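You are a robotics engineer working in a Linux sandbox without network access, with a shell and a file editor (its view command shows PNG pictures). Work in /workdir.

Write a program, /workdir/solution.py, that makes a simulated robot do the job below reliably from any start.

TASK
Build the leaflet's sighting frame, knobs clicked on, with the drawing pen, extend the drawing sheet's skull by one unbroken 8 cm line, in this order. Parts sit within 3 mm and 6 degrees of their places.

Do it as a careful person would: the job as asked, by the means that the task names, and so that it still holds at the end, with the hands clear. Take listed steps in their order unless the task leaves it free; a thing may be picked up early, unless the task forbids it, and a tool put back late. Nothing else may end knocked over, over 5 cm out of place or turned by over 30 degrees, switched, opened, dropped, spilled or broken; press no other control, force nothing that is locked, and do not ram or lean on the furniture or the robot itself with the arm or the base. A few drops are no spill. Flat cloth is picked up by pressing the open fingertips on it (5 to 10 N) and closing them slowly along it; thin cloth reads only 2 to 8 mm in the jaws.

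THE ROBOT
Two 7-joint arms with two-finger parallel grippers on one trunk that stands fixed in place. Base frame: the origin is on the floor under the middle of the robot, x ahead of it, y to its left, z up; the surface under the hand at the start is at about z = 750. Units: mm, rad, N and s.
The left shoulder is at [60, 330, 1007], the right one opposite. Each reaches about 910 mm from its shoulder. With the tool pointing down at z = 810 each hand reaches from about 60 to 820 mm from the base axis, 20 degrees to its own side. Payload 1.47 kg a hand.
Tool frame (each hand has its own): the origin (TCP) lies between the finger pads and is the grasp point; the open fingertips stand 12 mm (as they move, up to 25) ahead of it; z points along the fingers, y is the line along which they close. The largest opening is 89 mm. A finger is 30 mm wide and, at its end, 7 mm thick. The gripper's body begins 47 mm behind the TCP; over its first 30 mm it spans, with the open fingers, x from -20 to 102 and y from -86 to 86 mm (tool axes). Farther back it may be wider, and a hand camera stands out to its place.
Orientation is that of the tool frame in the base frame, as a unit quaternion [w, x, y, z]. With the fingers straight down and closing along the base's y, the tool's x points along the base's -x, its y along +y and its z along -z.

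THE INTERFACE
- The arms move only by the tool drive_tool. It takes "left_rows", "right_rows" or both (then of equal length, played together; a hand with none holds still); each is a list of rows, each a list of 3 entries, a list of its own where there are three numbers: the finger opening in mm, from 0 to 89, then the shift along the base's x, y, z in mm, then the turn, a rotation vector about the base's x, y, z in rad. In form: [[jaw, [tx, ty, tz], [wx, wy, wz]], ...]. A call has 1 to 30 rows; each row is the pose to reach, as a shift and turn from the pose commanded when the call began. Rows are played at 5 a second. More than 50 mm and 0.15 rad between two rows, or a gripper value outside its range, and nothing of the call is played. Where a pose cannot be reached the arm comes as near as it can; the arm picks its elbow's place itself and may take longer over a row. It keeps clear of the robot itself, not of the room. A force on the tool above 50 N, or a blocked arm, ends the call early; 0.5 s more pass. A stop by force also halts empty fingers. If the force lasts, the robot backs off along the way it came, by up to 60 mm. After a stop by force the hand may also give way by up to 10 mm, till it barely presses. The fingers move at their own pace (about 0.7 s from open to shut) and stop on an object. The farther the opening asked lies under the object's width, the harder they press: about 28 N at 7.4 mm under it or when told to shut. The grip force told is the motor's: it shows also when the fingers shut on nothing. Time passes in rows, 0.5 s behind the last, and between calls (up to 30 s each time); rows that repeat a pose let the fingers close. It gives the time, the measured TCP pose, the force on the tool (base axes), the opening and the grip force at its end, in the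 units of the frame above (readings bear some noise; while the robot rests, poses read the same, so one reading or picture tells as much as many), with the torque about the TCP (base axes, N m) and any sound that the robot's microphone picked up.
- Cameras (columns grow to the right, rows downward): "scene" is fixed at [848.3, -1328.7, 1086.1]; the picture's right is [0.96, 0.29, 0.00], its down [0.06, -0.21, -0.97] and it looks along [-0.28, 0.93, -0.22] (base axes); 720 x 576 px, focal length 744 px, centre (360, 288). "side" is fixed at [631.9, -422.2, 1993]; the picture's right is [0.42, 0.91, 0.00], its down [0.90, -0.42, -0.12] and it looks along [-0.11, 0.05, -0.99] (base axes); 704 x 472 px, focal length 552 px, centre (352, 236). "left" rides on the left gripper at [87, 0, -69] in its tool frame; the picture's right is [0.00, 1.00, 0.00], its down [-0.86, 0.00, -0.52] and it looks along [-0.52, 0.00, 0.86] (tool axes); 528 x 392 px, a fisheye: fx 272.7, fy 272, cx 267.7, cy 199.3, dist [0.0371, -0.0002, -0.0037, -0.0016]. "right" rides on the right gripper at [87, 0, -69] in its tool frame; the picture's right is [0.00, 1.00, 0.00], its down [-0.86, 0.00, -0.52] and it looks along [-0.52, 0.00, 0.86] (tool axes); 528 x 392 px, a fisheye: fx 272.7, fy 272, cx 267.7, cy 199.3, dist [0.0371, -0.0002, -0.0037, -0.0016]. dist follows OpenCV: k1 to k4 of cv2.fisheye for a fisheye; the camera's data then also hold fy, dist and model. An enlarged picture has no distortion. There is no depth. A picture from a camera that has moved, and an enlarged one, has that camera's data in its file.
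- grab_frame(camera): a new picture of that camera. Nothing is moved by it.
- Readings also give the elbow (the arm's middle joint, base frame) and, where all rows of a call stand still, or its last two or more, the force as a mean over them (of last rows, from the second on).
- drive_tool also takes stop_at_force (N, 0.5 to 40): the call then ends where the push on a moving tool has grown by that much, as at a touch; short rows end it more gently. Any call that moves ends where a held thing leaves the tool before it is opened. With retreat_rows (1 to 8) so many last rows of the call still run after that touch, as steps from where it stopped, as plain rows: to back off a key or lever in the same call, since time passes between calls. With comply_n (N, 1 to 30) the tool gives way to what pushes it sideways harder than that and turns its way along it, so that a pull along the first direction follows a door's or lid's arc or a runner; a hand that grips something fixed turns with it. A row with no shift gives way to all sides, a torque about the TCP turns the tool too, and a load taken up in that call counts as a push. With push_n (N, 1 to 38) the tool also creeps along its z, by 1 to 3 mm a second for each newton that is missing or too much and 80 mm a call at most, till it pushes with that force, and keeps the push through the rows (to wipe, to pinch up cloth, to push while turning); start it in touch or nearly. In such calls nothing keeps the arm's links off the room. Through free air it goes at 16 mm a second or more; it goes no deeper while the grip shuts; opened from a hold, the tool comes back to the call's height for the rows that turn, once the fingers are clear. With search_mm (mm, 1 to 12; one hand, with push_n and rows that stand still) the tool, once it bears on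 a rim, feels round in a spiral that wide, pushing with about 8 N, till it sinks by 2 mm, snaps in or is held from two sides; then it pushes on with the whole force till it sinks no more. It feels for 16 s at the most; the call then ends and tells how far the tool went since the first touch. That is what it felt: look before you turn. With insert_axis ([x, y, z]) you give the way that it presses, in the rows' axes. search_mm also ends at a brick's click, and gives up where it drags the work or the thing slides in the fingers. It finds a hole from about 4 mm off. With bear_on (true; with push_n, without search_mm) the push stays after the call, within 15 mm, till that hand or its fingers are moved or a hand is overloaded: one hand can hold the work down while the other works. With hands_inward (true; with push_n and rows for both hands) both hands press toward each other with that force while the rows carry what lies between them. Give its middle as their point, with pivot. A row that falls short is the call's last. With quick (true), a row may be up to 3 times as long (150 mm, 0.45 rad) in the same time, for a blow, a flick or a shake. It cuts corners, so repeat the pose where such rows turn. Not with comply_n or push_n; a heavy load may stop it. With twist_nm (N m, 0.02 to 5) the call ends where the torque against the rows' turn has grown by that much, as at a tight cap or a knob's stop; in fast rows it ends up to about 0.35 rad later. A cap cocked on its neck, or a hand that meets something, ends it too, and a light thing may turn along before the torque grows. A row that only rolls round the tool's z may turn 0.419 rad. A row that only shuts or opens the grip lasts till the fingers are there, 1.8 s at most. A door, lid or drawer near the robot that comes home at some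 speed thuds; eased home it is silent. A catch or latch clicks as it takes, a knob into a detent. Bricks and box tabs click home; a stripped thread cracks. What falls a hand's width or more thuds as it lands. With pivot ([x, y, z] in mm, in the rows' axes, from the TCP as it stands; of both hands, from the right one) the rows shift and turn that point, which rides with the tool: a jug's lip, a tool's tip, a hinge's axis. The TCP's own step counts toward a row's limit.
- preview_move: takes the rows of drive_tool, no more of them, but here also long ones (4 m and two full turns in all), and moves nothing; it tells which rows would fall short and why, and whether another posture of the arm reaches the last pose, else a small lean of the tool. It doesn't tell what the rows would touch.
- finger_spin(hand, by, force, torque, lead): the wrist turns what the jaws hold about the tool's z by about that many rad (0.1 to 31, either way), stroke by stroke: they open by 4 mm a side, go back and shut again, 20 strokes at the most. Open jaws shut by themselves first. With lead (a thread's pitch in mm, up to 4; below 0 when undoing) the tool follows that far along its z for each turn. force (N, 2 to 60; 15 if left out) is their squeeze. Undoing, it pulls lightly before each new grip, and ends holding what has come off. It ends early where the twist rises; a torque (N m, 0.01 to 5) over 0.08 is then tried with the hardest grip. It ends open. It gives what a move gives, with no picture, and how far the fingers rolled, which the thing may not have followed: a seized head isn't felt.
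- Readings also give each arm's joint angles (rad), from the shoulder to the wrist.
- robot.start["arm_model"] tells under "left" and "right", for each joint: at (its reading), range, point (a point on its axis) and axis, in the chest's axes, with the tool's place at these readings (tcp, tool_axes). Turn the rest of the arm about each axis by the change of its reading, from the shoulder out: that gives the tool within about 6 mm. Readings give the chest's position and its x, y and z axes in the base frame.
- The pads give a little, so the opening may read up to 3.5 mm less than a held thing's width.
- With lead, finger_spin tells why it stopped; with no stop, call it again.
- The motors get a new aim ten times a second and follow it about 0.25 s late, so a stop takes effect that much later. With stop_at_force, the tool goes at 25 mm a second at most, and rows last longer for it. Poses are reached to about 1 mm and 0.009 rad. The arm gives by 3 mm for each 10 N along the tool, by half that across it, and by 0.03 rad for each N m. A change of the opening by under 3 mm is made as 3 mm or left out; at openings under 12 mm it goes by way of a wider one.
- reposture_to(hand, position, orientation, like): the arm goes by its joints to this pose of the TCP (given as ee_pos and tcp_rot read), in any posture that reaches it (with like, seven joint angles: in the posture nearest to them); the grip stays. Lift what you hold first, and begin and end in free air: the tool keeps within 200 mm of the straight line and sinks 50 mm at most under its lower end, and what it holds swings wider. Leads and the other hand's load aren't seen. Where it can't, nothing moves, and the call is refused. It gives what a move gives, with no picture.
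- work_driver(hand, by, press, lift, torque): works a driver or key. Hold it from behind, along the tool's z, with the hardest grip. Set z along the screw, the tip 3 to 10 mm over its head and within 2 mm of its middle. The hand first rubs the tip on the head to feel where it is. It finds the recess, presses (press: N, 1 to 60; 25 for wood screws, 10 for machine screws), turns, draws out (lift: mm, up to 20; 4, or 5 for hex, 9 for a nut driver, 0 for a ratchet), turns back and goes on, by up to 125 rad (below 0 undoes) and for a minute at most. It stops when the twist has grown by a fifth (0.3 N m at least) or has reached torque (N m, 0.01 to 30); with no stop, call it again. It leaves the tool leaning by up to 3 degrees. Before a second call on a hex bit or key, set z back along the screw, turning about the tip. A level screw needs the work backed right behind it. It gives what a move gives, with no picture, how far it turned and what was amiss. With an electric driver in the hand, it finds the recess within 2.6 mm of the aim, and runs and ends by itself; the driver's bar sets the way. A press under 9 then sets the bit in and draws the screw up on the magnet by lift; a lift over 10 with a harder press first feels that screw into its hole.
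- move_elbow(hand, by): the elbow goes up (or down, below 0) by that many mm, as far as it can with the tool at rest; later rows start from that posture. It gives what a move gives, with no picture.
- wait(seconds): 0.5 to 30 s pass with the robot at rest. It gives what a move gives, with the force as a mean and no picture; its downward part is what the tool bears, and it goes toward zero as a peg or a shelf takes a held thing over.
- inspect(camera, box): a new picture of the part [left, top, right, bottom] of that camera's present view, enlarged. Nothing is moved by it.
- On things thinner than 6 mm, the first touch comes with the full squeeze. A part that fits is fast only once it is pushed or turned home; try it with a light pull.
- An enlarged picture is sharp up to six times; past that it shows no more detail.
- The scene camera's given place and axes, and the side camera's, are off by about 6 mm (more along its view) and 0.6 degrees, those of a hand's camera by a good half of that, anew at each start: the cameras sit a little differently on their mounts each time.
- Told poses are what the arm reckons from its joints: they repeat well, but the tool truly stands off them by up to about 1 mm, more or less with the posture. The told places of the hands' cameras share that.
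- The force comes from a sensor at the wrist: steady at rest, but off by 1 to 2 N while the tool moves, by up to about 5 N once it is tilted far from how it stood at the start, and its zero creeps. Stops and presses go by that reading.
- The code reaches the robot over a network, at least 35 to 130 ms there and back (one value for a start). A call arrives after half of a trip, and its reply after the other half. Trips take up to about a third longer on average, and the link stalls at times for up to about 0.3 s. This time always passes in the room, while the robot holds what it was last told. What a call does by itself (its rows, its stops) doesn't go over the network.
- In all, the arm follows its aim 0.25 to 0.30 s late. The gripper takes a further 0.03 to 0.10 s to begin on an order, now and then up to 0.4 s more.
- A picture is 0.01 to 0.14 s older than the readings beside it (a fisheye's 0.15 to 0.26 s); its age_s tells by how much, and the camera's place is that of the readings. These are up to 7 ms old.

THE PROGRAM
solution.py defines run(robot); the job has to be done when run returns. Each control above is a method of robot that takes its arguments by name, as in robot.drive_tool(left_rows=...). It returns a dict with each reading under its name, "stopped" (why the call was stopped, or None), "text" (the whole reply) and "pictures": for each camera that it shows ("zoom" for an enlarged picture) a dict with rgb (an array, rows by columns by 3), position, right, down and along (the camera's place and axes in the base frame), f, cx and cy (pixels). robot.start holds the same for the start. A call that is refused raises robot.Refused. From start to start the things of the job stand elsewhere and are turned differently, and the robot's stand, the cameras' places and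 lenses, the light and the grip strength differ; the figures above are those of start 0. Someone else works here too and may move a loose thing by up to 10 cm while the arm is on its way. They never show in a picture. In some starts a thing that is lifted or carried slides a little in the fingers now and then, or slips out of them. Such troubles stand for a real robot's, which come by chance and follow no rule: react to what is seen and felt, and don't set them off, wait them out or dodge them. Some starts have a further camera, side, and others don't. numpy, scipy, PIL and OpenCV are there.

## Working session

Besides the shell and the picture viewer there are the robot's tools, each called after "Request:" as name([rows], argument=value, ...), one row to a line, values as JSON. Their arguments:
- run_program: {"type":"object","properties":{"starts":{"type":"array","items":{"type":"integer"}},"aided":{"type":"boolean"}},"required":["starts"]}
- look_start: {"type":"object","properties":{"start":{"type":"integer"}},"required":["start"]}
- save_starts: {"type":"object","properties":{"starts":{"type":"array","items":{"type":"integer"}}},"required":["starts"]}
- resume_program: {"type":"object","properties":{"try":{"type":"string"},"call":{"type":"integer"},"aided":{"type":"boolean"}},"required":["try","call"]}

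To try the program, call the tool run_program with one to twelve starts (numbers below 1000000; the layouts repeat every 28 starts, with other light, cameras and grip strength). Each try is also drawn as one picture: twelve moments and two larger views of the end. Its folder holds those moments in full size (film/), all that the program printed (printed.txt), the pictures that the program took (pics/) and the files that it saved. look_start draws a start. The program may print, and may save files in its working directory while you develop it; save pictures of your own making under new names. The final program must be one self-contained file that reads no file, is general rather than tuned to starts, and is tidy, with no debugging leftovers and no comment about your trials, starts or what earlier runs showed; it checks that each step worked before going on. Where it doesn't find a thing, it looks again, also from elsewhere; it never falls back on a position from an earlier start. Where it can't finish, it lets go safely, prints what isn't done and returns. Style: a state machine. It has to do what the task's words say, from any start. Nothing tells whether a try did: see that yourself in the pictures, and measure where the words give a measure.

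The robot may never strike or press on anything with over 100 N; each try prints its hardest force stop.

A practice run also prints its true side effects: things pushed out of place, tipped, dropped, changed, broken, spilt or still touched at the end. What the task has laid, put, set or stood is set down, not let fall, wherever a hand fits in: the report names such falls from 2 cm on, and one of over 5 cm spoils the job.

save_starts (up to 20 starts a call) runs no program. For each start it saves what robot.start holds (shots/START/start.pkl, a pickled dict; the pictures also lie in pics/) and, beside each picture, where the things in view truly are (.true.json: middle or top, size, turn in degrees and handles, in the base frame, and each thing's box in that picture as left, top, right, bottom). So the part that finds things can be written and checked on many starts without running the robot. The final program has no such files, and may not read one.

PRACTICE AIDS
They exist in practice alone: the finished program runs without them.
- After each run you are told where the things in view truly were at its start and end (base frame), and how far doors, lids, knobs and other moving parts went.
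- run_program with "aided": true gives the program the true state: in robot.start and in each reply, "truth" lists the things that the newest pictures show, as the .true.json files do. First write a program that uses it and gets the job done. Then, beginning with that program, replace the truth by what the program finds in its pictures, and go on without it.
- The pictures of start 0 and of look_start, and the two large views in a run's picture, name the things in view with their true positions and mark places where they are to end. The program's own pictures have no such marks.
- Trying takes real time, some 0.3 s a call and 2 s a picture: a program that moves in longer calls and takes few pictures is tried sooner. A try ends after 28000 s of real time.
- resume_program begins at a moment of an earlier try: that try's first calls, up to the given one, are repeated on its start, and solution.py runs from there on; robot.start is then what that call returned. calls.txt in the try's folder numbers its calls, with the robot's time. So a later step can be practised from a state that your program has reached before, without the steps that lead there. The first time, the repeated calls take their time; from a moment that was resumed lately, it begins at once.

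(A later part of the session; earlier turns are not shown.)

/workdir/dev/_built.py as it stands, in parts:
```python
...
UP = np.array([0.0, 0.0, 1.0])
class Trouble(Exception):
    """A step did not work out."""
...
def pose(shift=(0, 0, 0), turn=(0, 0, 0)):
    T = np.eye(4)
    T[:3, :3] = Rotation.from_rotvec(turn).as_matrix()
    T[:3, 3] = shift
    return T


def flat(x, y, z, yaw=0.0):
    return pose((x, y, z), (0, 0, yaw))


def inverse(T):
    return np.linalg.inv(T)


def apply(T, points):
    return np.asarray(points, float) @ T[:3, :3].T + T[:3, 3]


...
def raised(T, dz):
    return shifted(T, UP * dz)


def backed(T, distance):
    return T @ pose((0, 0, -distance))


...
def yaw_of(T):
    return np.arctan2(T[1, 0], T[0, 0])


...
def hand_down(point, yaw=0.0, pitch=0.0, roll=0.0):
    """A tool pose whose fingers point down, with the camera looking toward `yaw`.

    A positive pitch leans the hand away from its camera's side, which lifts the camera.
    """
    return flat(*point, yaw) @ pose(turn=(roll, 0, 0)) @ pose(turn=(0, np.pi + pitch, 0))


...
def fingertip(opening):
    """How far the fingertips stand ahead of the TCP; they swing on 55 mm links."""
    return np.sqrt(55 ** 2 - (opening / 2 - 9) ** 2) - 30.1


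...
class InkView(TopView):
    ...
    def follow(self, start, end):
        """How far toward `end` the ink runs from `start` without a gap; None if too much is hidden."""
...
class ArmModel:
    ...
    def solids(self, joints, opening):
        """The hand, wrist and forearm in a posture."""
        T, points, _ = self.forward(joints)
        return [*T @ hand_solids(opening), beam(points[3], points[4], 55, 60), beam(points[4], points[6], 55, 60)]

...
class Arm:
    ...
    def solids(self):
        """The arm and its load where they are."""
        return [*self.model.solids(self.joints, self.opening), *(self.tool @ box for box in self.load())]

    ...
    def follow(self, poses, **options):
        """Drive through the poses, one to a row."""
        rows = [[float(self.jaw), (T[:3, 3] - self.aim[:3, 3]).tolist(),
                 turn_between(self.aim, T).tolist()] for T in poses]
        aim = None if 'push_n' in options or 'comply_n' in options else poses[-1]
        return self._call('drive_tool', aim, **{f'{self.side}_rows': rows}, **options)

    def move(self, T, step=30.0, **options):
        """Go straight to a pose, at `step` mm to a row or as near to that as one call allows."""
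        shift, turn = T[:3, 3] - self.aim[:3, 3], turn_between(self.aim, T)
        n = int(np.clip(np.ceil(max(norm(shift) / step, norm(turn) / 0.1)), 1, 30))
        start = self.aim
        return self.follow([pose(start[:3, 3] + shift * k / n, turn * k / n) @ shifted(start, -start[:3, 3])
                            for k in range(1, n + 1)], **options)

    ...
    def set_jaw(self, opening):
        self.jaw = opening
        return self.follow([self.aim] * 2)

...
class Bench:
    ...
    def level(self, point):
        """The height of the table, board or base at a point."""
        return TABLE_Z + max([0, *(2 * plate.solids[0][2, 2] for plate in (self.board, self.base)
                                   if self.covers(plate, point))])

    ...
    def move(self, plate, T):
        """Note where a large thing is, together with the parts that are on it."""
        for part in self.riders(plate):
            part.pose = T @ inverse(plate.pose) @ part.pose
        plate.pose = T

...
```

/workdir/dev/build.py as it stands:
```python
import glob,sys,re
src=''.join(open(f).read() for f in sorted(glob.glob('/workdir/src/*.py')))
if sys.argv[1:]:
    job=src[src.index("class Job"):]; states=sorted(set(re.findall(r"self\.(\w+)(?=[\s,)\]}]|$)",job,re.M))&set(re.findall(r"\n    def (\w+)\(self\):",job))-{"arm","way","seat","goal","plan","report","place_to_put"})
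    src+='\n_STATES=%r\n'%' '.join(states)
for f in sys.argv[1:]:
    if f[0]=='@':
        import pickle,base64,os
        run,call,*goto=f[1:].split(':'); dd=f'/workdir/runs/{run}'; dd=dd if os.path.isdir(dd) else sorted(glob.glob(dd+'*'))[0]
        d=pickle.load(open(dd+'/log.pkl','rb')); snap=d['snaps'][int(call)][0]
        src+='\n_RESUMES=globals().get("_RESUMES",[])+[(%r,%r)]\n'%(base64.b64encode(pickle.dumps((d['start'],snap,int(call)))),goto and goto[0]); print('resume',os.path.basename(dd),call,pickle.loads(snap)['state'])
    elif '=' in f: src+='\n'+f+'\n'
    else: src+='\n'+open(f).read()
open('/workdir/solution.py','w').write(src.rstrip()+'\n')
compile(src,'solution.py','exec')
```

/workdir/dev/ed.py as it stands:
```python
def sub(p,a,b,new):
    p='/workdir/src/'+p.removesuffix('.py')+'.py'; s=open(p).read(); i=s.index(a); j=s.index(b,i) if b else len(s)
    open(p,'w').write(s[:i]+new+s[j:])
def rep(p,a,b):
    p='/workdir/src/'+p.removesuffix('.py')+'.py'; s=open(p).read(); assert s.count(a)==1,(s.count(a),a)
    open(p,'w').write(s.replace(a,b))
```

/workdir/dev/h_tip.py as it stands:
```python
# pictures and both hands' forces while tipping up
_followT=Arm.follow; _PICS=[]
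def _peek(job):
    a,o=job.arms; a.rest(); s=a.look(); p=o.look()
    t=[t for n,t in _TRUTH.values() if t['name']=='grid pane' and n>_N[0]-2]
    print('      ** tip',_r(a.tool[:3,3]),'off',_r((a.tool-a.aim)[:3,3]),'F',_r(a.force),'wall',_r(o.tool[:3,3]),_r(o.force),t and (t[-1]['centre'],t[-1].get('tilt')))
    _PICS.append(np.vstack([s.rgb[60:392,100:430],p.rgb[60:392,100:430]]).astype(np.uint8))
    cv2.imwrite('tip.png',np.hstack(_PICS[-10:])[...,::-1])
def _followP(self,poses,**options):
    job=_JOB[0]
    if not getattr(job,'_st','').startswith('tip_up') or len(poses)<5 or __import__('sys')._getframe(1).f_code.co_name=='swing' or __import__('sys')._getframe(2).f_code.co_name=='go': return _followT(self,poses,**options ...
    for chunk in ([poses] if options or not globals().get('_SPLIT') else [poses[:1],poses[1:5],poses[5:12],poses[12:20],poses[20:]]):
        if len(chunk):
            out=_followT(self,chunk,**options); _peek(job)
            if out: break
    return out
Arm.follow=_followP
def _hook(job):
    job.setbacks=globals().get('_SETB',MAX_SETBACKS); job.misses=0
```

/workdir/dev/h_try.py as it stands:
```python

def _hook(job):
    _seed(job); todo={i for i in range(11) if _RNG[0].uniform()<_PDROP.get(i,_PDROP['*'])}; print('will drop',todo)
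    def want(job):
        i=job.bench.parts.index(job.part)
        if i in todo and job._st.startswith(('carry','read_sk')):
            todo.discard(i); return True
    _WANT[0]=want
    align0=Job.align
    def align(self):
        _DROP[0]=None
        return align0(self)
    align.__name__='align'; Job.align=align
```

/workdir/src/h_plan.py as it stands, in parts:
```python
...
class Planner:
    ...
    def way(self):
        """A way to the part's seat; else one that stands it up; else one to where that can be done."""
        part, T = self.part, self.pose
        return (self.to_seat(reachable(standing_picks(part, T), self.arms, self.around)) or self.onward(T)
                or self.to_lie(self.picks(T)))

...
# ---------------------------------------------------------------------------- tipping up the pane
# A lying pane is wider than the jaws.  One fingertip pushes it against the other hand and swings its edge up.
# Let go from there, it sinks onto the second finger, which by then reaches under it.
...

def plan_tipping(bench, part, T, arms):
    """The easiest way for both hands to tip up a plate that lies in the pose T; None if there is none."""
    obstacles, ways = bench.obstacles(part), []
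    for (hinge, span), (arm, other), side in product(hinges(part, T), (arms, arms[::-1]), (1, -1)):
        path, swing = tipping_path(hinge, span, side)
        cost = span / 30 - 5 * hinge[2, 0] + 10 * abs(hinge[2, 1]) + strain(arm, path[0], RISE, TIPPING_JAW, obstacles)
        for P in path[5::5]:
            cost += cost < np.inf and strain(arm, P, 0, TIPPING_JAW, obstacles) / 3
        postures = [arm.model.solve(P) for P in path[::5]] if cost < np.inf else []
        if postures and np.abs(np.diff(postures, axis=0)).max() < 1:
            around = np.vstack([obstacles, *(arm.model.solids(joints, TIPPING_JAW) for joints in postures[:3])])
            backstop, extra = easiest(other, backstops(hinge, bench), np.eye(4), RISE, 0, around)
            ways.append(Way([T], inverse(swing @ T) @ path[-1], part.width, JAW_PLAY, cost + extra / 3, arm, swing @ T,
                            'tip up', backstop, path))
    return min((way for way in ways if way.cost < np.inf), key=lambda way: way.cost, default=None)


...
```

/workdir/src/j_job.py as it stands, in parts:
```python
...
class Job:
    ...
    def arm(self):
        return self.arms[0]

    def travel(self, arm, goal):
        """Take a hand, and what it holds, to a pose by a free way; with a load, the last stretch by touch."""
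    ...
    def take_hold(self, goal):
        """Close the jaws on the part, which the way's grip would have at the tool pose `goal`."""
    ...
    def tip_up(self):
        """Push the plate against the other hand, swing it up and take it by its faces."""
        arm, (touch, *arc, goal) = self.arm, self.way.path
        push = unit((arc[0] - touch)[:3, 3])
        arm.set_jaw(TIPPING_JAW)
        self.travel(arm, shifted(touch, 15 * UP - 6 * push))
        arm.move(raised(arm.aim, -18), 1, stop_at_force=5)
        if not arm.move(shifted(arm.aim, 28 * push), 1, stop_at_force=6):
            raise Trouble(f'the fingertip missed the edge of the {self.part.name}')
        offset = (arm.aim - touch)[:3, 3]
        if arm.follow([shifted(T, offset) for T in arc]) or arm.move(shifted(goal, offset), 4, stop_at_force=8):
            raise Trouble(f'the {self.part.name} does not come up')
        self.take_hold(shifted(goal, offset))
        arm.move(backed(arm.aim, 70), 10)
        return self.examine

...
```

Request:
resume_program(try="036_start51", call=568, aided=true)

```text
start 51: the program ran to its end; ended at 1604 s after 74 calls; force stops 0; side effects: none; picture: runs/040_start51/film.png
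truly, at the start (base frame, mm): frame base middle [365.0, -233.0, 761.0], turned -86.0 degrees; grooved post middle [435.0, 64.0, 836.0], turned -91.0 degrees; grooved post middle [434.0, -11.0, 836.0], turned -91.0 degrees; bottom rail middle [301.0, 211.0, 778.0], turned -91.0 degrees; grid pane middle [434.0, 205.0, 806.0], turned -91.0 degrees; top rail middle [366.0, 200.0, 780.0], turned -91.0 degrees; sight rod middle [370.0, 50.0, 790.0], turned -91.0 degrees; sight sleeve middle [369.0, -15.0, 788.0], turned -91.0 degrees; peep sight middle [280.0, 101.0, 792.0], turned -91.0 degrees; post knob middle [295.0, 41.0, 778.0], turned -91.0 degrees; post knob middle [294.0, -19.0, 778.0], turned -91.0 degrees; drawing pen middle [697.0, -25.0, 756.0], turned -173.0 degrees; drawing sheet middle [700.0, -154.0, 750.0], its own corners [[552.0, 51.0, 750.0], [550.0, -360.0, 758.0], [848.0, -360.0, 754.0], [848.0, 60.0, 754.0]], 100% lying open; frame board middle [355.0, 120.0, 764.0], turned -91.0 degrees; pen cap middle [690.0, 34.0, 758.0], turned -173.0 degrees; brown wrapping paper middle [674.0, 303.0, 752.0], its own corners [[553.0, 415.0, 750.0], [608.0, 191.0, 752.0], [800.0, 179.0, 753.0], [740.0, 484.0, 756.0]], 100% lying open
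truly, at the end (base frame, mm): frame base middle [365.0, -233.0, 761.0], turned -86.0 degrees; grooved post middle [419.0, -310.0, 836.0], turned -85.0 degrees; grooved post middle [407.0, -150.0, 836.0], turned 94.0 degrees; bottom rail middle [412.0, -230.0, 782.0], turned 94.0 degrees; grid pane middle [533.0, 211.0, 752.0], turned -98.0 degrees; top rail middle [366.0, 201.0, 780.0], turned -90.0 degrees; sight rod middle [370.0, 50.0, 790.0], turned -91.0 degrees; sight sleeve middle [369.0, -15.0, 788.0], turned -91.0 degrees; peep sight middle [280.0, 101.0, 792.0], turned -91.0 degrees; post knob middle [295.0, 41.0, 778.0], turned -91.0 degrees; post knob middle [294.0, -19.0, 778.0], turned -91.0 degrees; drawing pen middle [697.0, -25.0, 756.0], turned -173.0 degrees; drawing sheet middle [700.0, -154.0, 750.0], its own corners [[552.0, 51.0, 750.0], [550.0, -360.0, 758.0], [848.0, -360.0, 754.0], [848.0, 60.0, 754.0]], 100% lying open; frame leaflet middle [360.0, -610.0, 883.0], turned -94.0 degrees
SUMMARY seated 3 calls 642 events ['627:the fingers missed the grid pane']
```

```bash
cd /workdir && dev/pq 040_start51 585 627 210 | grep -v wait | head -13; rm -f m.png; python -c "
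from PIL import Image
im=Image.open('runs/040_start51/tip.png'); im=im.crop((660,0,1980,664)); im.resize((1000,503)).save('m.png')"
```

```text
 == tip_up grid pane @585
 595 t1541 drive l n18 j50 [0.0 0.0 -18.0] {sf: 5} -> [550.5 320.7 773.2] F[-0.3 1.1 3.4] w50.1 g0 
 ** tip [550.5 320.7 773.1] off [0.2 -0.2 0.6] F [-0.3 1.2 3.6] wall [519.5 116.9 773.9] [-1.1 -1.2 3.1] ([533.0, 209.0, 752.0], 90)
 599 t1550 drive l n29 j50 [-4.2 -27.7 -0.2] {sf: 6} -> [546.7 298.9 772.8] F[0.6 3.6 1.3] w50.4 g0 STOP 29 (left) FORCE 
 ** tip [546.9 299.4 772.8] off [0.2 0.5 0.0] F [0.2 3.6 1.9] wall [519.5 116.9 773.9] [-1.1 -1.2 3.1] ([533.0, 205.0, 754.0], 90)
 ** tip [546.7 297.5 772.9] off [0.5 1.6 0.1] F [0.7 5.7 2.8] wall [519.5 116.9 773.9] [-1.1 -1.2 3.1] ([533.0, 205.0, 754.0], 90)
 ** tip [546.1 294.5 798.3] off [-0.0 -1.6 0.1] F [0.6 3.5 1.5] wall [519.5 116.9 773.9] [-1.1 -1.2 3.1] ([532.0, 203.0, 770.0], 90)
 ** tip [542.9 274.7 835.5] off [0.2 -0.7 -0.3] F [0.5 2.4 2.5] wall [519.5 116.9 773.9] [-1.1 -1.2 3.1] ([531.0, 194.0, 793.0], 90)
 ** tip [534.6 222.9 863.0] off [0.0 -0.6 1.4] F [0.0 2.2 4.1] wall [519.5 116.9 773.9] [-1.1 -1.2 3.1] ([529.0, 178.0, 810.0], 90)
 ** tip [535.0 228.2 872.8] off [-0.4 -1.3 -0.3] F [-0.7 0.0 1.8] wall [519.5 116.9 773.9] [-1.1 -1.2 3.1] ([526.0, 163.0, 820.0], 90)
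 623 t1571 drive l n5 j50 [-1.1 -8.1 -17.2] {sf: 8} -> [534.5 220.7 855.7] F[-0.4 0.2 1.5] w50.1 g0 
 ** tip [534.6 220.7 855.8] off [0.3 -0.7 -0.1] F [-0.3 0.4 1.4] wall [519.5 116.9 773.9] [-1.1 -1.2 3.1] ([526.0, 161.0, 821.0], 90)
 !! TROUBLE the fingers missed the grid pane
```

View /workdir/m.png

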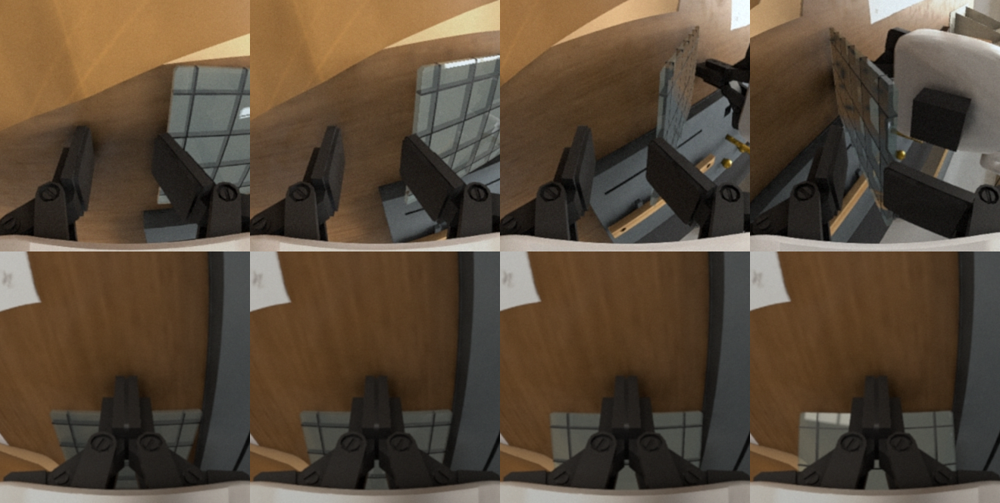

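```bash
cd /workdir && cat > /tmp/e.py <<'EOF'
exec(open('/workdir/dev/ed.py').read())
sub('h_plan',"# A lying pane is wider","def plan_tipping",'''# A lying pane is wider than the jaws.  One sprung fingertip pushes it against the other hand and swings its edge up.
# Let go from there, it sinks onto the second finger, which by then reaches under it.

TIPPING_JAW = 58.0
SLACK = 4.0             # between the pane and the hand behind it


def hinges(part, T):
    """For each edge of a lying plate, a frame just outside its middle, with x across the plate, and the span."""
    half, normal = np.diag(part.solids[0]), T[:3, 1] * np.sign(T[2, 1])
    for axis, side in product((2, 0), (1, -1)):
        across = side * T[:3, axis]
        hinge = pose(apply(T, part.middle) - (half[axis] + SLACK) * across)
        hinge[:3, :3] = np.column_stack([across, np.cross(normal, across), normal])
        yield hinge, 2 * half[axis]


def tipping_path(hinge, span, side):
    """The tool's poses from before the free edge to the grip on it, and how they move the plate."""
    hand, slope = hand_down(0 * UP, side * np.pi / 2), np.arcsin(hinge[2, 0])
    finger = hand @ pose((0, -side * (TIPPING_JAW / 2 + 7), -fingertip(TIPPING_JAW)))

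    def tilted(tilt):
        return hinge @ pose(turn=(0, slope - tilt, 0))

    def at_edge(tilt, lean, gap):
        return tilted(tilt) @ pose((span + gap, 0, -1), (0, tilt + lean, 0)) @ finger

    stages = [*np.linspace((slope, -0.02, SLACK + 7), (slope, -0.02, -4), 5),
              *np.linspace((slope, -0.02, -8), (1.15, 1.0, -6), 17), *np.linspace((1.15, 1.0, -2), (1.15, 1.0, 11), 4)]
    grip = tilted(0.8) @ pose((span - 2, 0, 0), (0, np.pi / 2, 0)) @ hand
    return [*(at_edge(*stage) for stage in stages), grip], tilted(0.8) @ pose((-SLACK, 0, 0)) @ inverse(hinge)


def backstops(hinge, bench):
    """Poses of the closed hand with the side of its fingertips at a hinge."""
    yaw = yaw_of(hinge)
    foot = apply(flat(*hinge[:3, 3], yaw), (-15, 0, -8))
    foot[2] = max(foot[2], bench.level(foot) + 1)
    return [hand_down(foot, yaw, 0.0, roll) @ pose((0, 7.5 * np.sign(roll), -fingertip(0)))
            for roll in (0.0, 0.3, -0.3, 0.55, -0.55)]


''')
sub('j_job',"        arm, (touch, *arc, goal)","        arm.move(backed(arm.aim, 70), 10)",'''        arm, (start, *arc, goal) = self.arm, (raised(T, -3) for T in self.way.path)
        arm.set_jaw(TIPPING_JAW)
        self.travel(arm, raised(start, 18))
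        if arm.move(start, 2, stop_at_force=8) or arm.follow(arc) or arm.move(goal, 4, stop_at_force=8):
            raise Trouble(f'the {self.part.name} does not come up')
        self.take_hold(goal)
''')
EOF
python /tmp/e.py; python dev/build.py dev/m_debug.py dev/h_tip.py "_UPTO=1" "_SPLIT=1" @036_start51:162 @036_start51:249 @036_start51:568
```

```text
resume 036_start51 162 take_stock
resume 036_start51 249 take_stock
resume 036_start51 568 take_stock
```

Request:
resume_program(try="036_start51", call=568, aided=true)

```text
start 51: the program ran to its end; ended at 1755 s after 158 calls; force stops 0; side effects: none; picture: runs/041_start51/film.png
truly, at the start (base frame, mm): frame base middle [365.0, -233.0, 761.0], turned -86.0 degrees; grooved post middle [435.0, 64.0, 836.0], turned -91.0 degrees; grooved post middle [434.0, -11.0, 836.0], turned -91.0 degrees; bottom rail middle [301.0, 211.0, 778.0], turned -91.0 degrees; grid pane middle [434.0, 205.0, 806.0], turned -91.0 degrees; top rail middle [366.0, 200.0, 780.0], turned -91.0 degrees; sight rod middle [370.0, 50.0, 790.0], turned -91.0 degrees; sight sleeve middle [369.0, -15.0, 788.0], turned -91.0 degrees; peep sight middle [280.0, 101.0, 792.0], turned -91.0 degrees; post knob middle [295.0, 41.0, 778.0], turned -91.0 degrees; post knob middle [294.0, -19.0, 778.0], turned -91.0 degrees; drawing pen middle [697.0, -25.0, 756.0], turned -173.0 degrees; drawing sheet middle [700.0, -154.0, 750.0], its own corners [[552.0, 51.0, 750.0], [550.0, -360.0, 758.0], [848.0, -360.0, 754.0], [848.0, 60.0, 754.0]], 100% lying open; frame board middle [355.0, 120.0, 764.0], turned -91.0 degrees; pen cap middle [690.0, 34.0, 758.0], turned -173.0 degrees; brown wrapping paper middle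 [674.0, 303.0, 752.0], its own corners [[553.0, 415.0, 750.0], [608.0, 191.0, 752.0], [800.0, 179.0, 753.0], [740.0, 484.0, 756.0]], 100% lying open
truly, at the end (base frame, mm): frame base middle [365.0, -233.0, 761.0], turned -86.0 degrees; grooved post middle [419.0, -309.0, 836.0], turned -85.0 degrees; grooved post middle [407.0, -150.0, 836.0], turned 94.0 degrees; bottom rail middle [412.0, -230.0, 782.0], turned 94.0 degrees; grid pane middle [413.0, -229.0, 844.0], turned -86.0 degrees; top rail middle [366.0, 201.0, 780.0], turned -90.0 degrees; sight rod middle [370.0, 50.0, 790.0], turned -91.0 degrees; sight sleeve middle [369.0, -15.0, 788.0], turned -91.0 degrees; peep sight middle [280.0, 101.0, 792.0], turned -91.0 degrees; post knob middle [295.0, 41.0, 778.0], turned -91.0 degrees; post knob middle [294.0, -19.0, 778.0], turned -91.0 degrees; drawing pen middle [697.0, -25.0, 756.0], turned -173.0 degrees; drawing sheet middle [700.0, -154.0, 750.0], its own corners [[552.0, 51.0, 750.0], [550.0, -360.0, 758.0], [848.0, -360.0, 754.0], [848.0, 60.0, 754.0]], 100% lying open; graphite pencil middle [666.0, -423.0, 754.0], turned -2.0 degrees; frame leaflet middle [360.0, -610.0, 883.0], turned -94.0 degrees
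SUMMARY seated 4 calls 726 events []
```

```bash
cd /workdir && dev/pq 041_start51 585 627 150 | grep '\*\* tip' | cut -c1-60,100-150 | head -9; cat > /tmp/e.py <<'EOF'
exec(open('/workdir/dev/ed.py').read())
sub('j_job',"        arm, (start, *arc, goal)","        arm.set_jaw(TIPPING_JAW)",'''        arm, goal = self.arm, self.way.path[-1]
        start, *arc = (raised(T, -3) for T in self.way.path[:-1])
''')
EOF
python /tmp/e.py; cp -r src old/src_041; python dev/build.py dev/m_debug.py dev/h_drop.py dev/h_try.py "_PDROP={'*':0,3:1}" "_UPTO=4" "MAX_SETBACKS=5"
```

```text
 ** tip [550.8 326.0 772.2] off [-0.3 0.1 1.0] F [0.9 1.0 3.3.7] ([533.0, 209.0, 752.0], 90)
 ** tip [549.8 322.7 771.8] off [-0.7 0.5 0.6] F [0.6 2.0 2.3.7] ([533.0, 209.0, 752.0], 90)
 ** tip [547.6 308.6 771.0] off [-0.6 1.5 -0.1] F [0.5 4.2 1 3.7] ([533.0, 207.0, 753.0], 90)
 ** tip [545.9 297.4 822.8] off [-0.4 0.7 0.7] F [0.5 2.5 1.3.7] ([532.0, 200.0, 785.0], 90)
 ** tip [537.4 238.3 860.6] off [0.4 0.6 1.4] F [0.3 2.0 3.7.7] ([529.0, 180.0, 810.0], 90)
 ** tip [536.1 234.4 876.9] off [-0.3 -0.0 -0.1] F [-0.2 0.0.5 3.7] ([530.0, 188.0, 802.0], 90)
 ** tip [536.3 233.6 856.1] off [-0.1 -0.0 0.6] F [-0.1 0.2 5 3.7] ([532.0, 194.0, 795.0], 90)
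 ** tip [536.9 240.5 863.3] off [-0.5 -0.0 0.6] F [-0.2 -0.1.5 3.7] ([531.0, 192.0, 813.0], 90)
 ** tip [541.3 268.5 891.4] off [-0.2 0.4 0.0] F [-0.6 0.0 0 3.7] ([535.0, 220.0, 841.0], 90)
```

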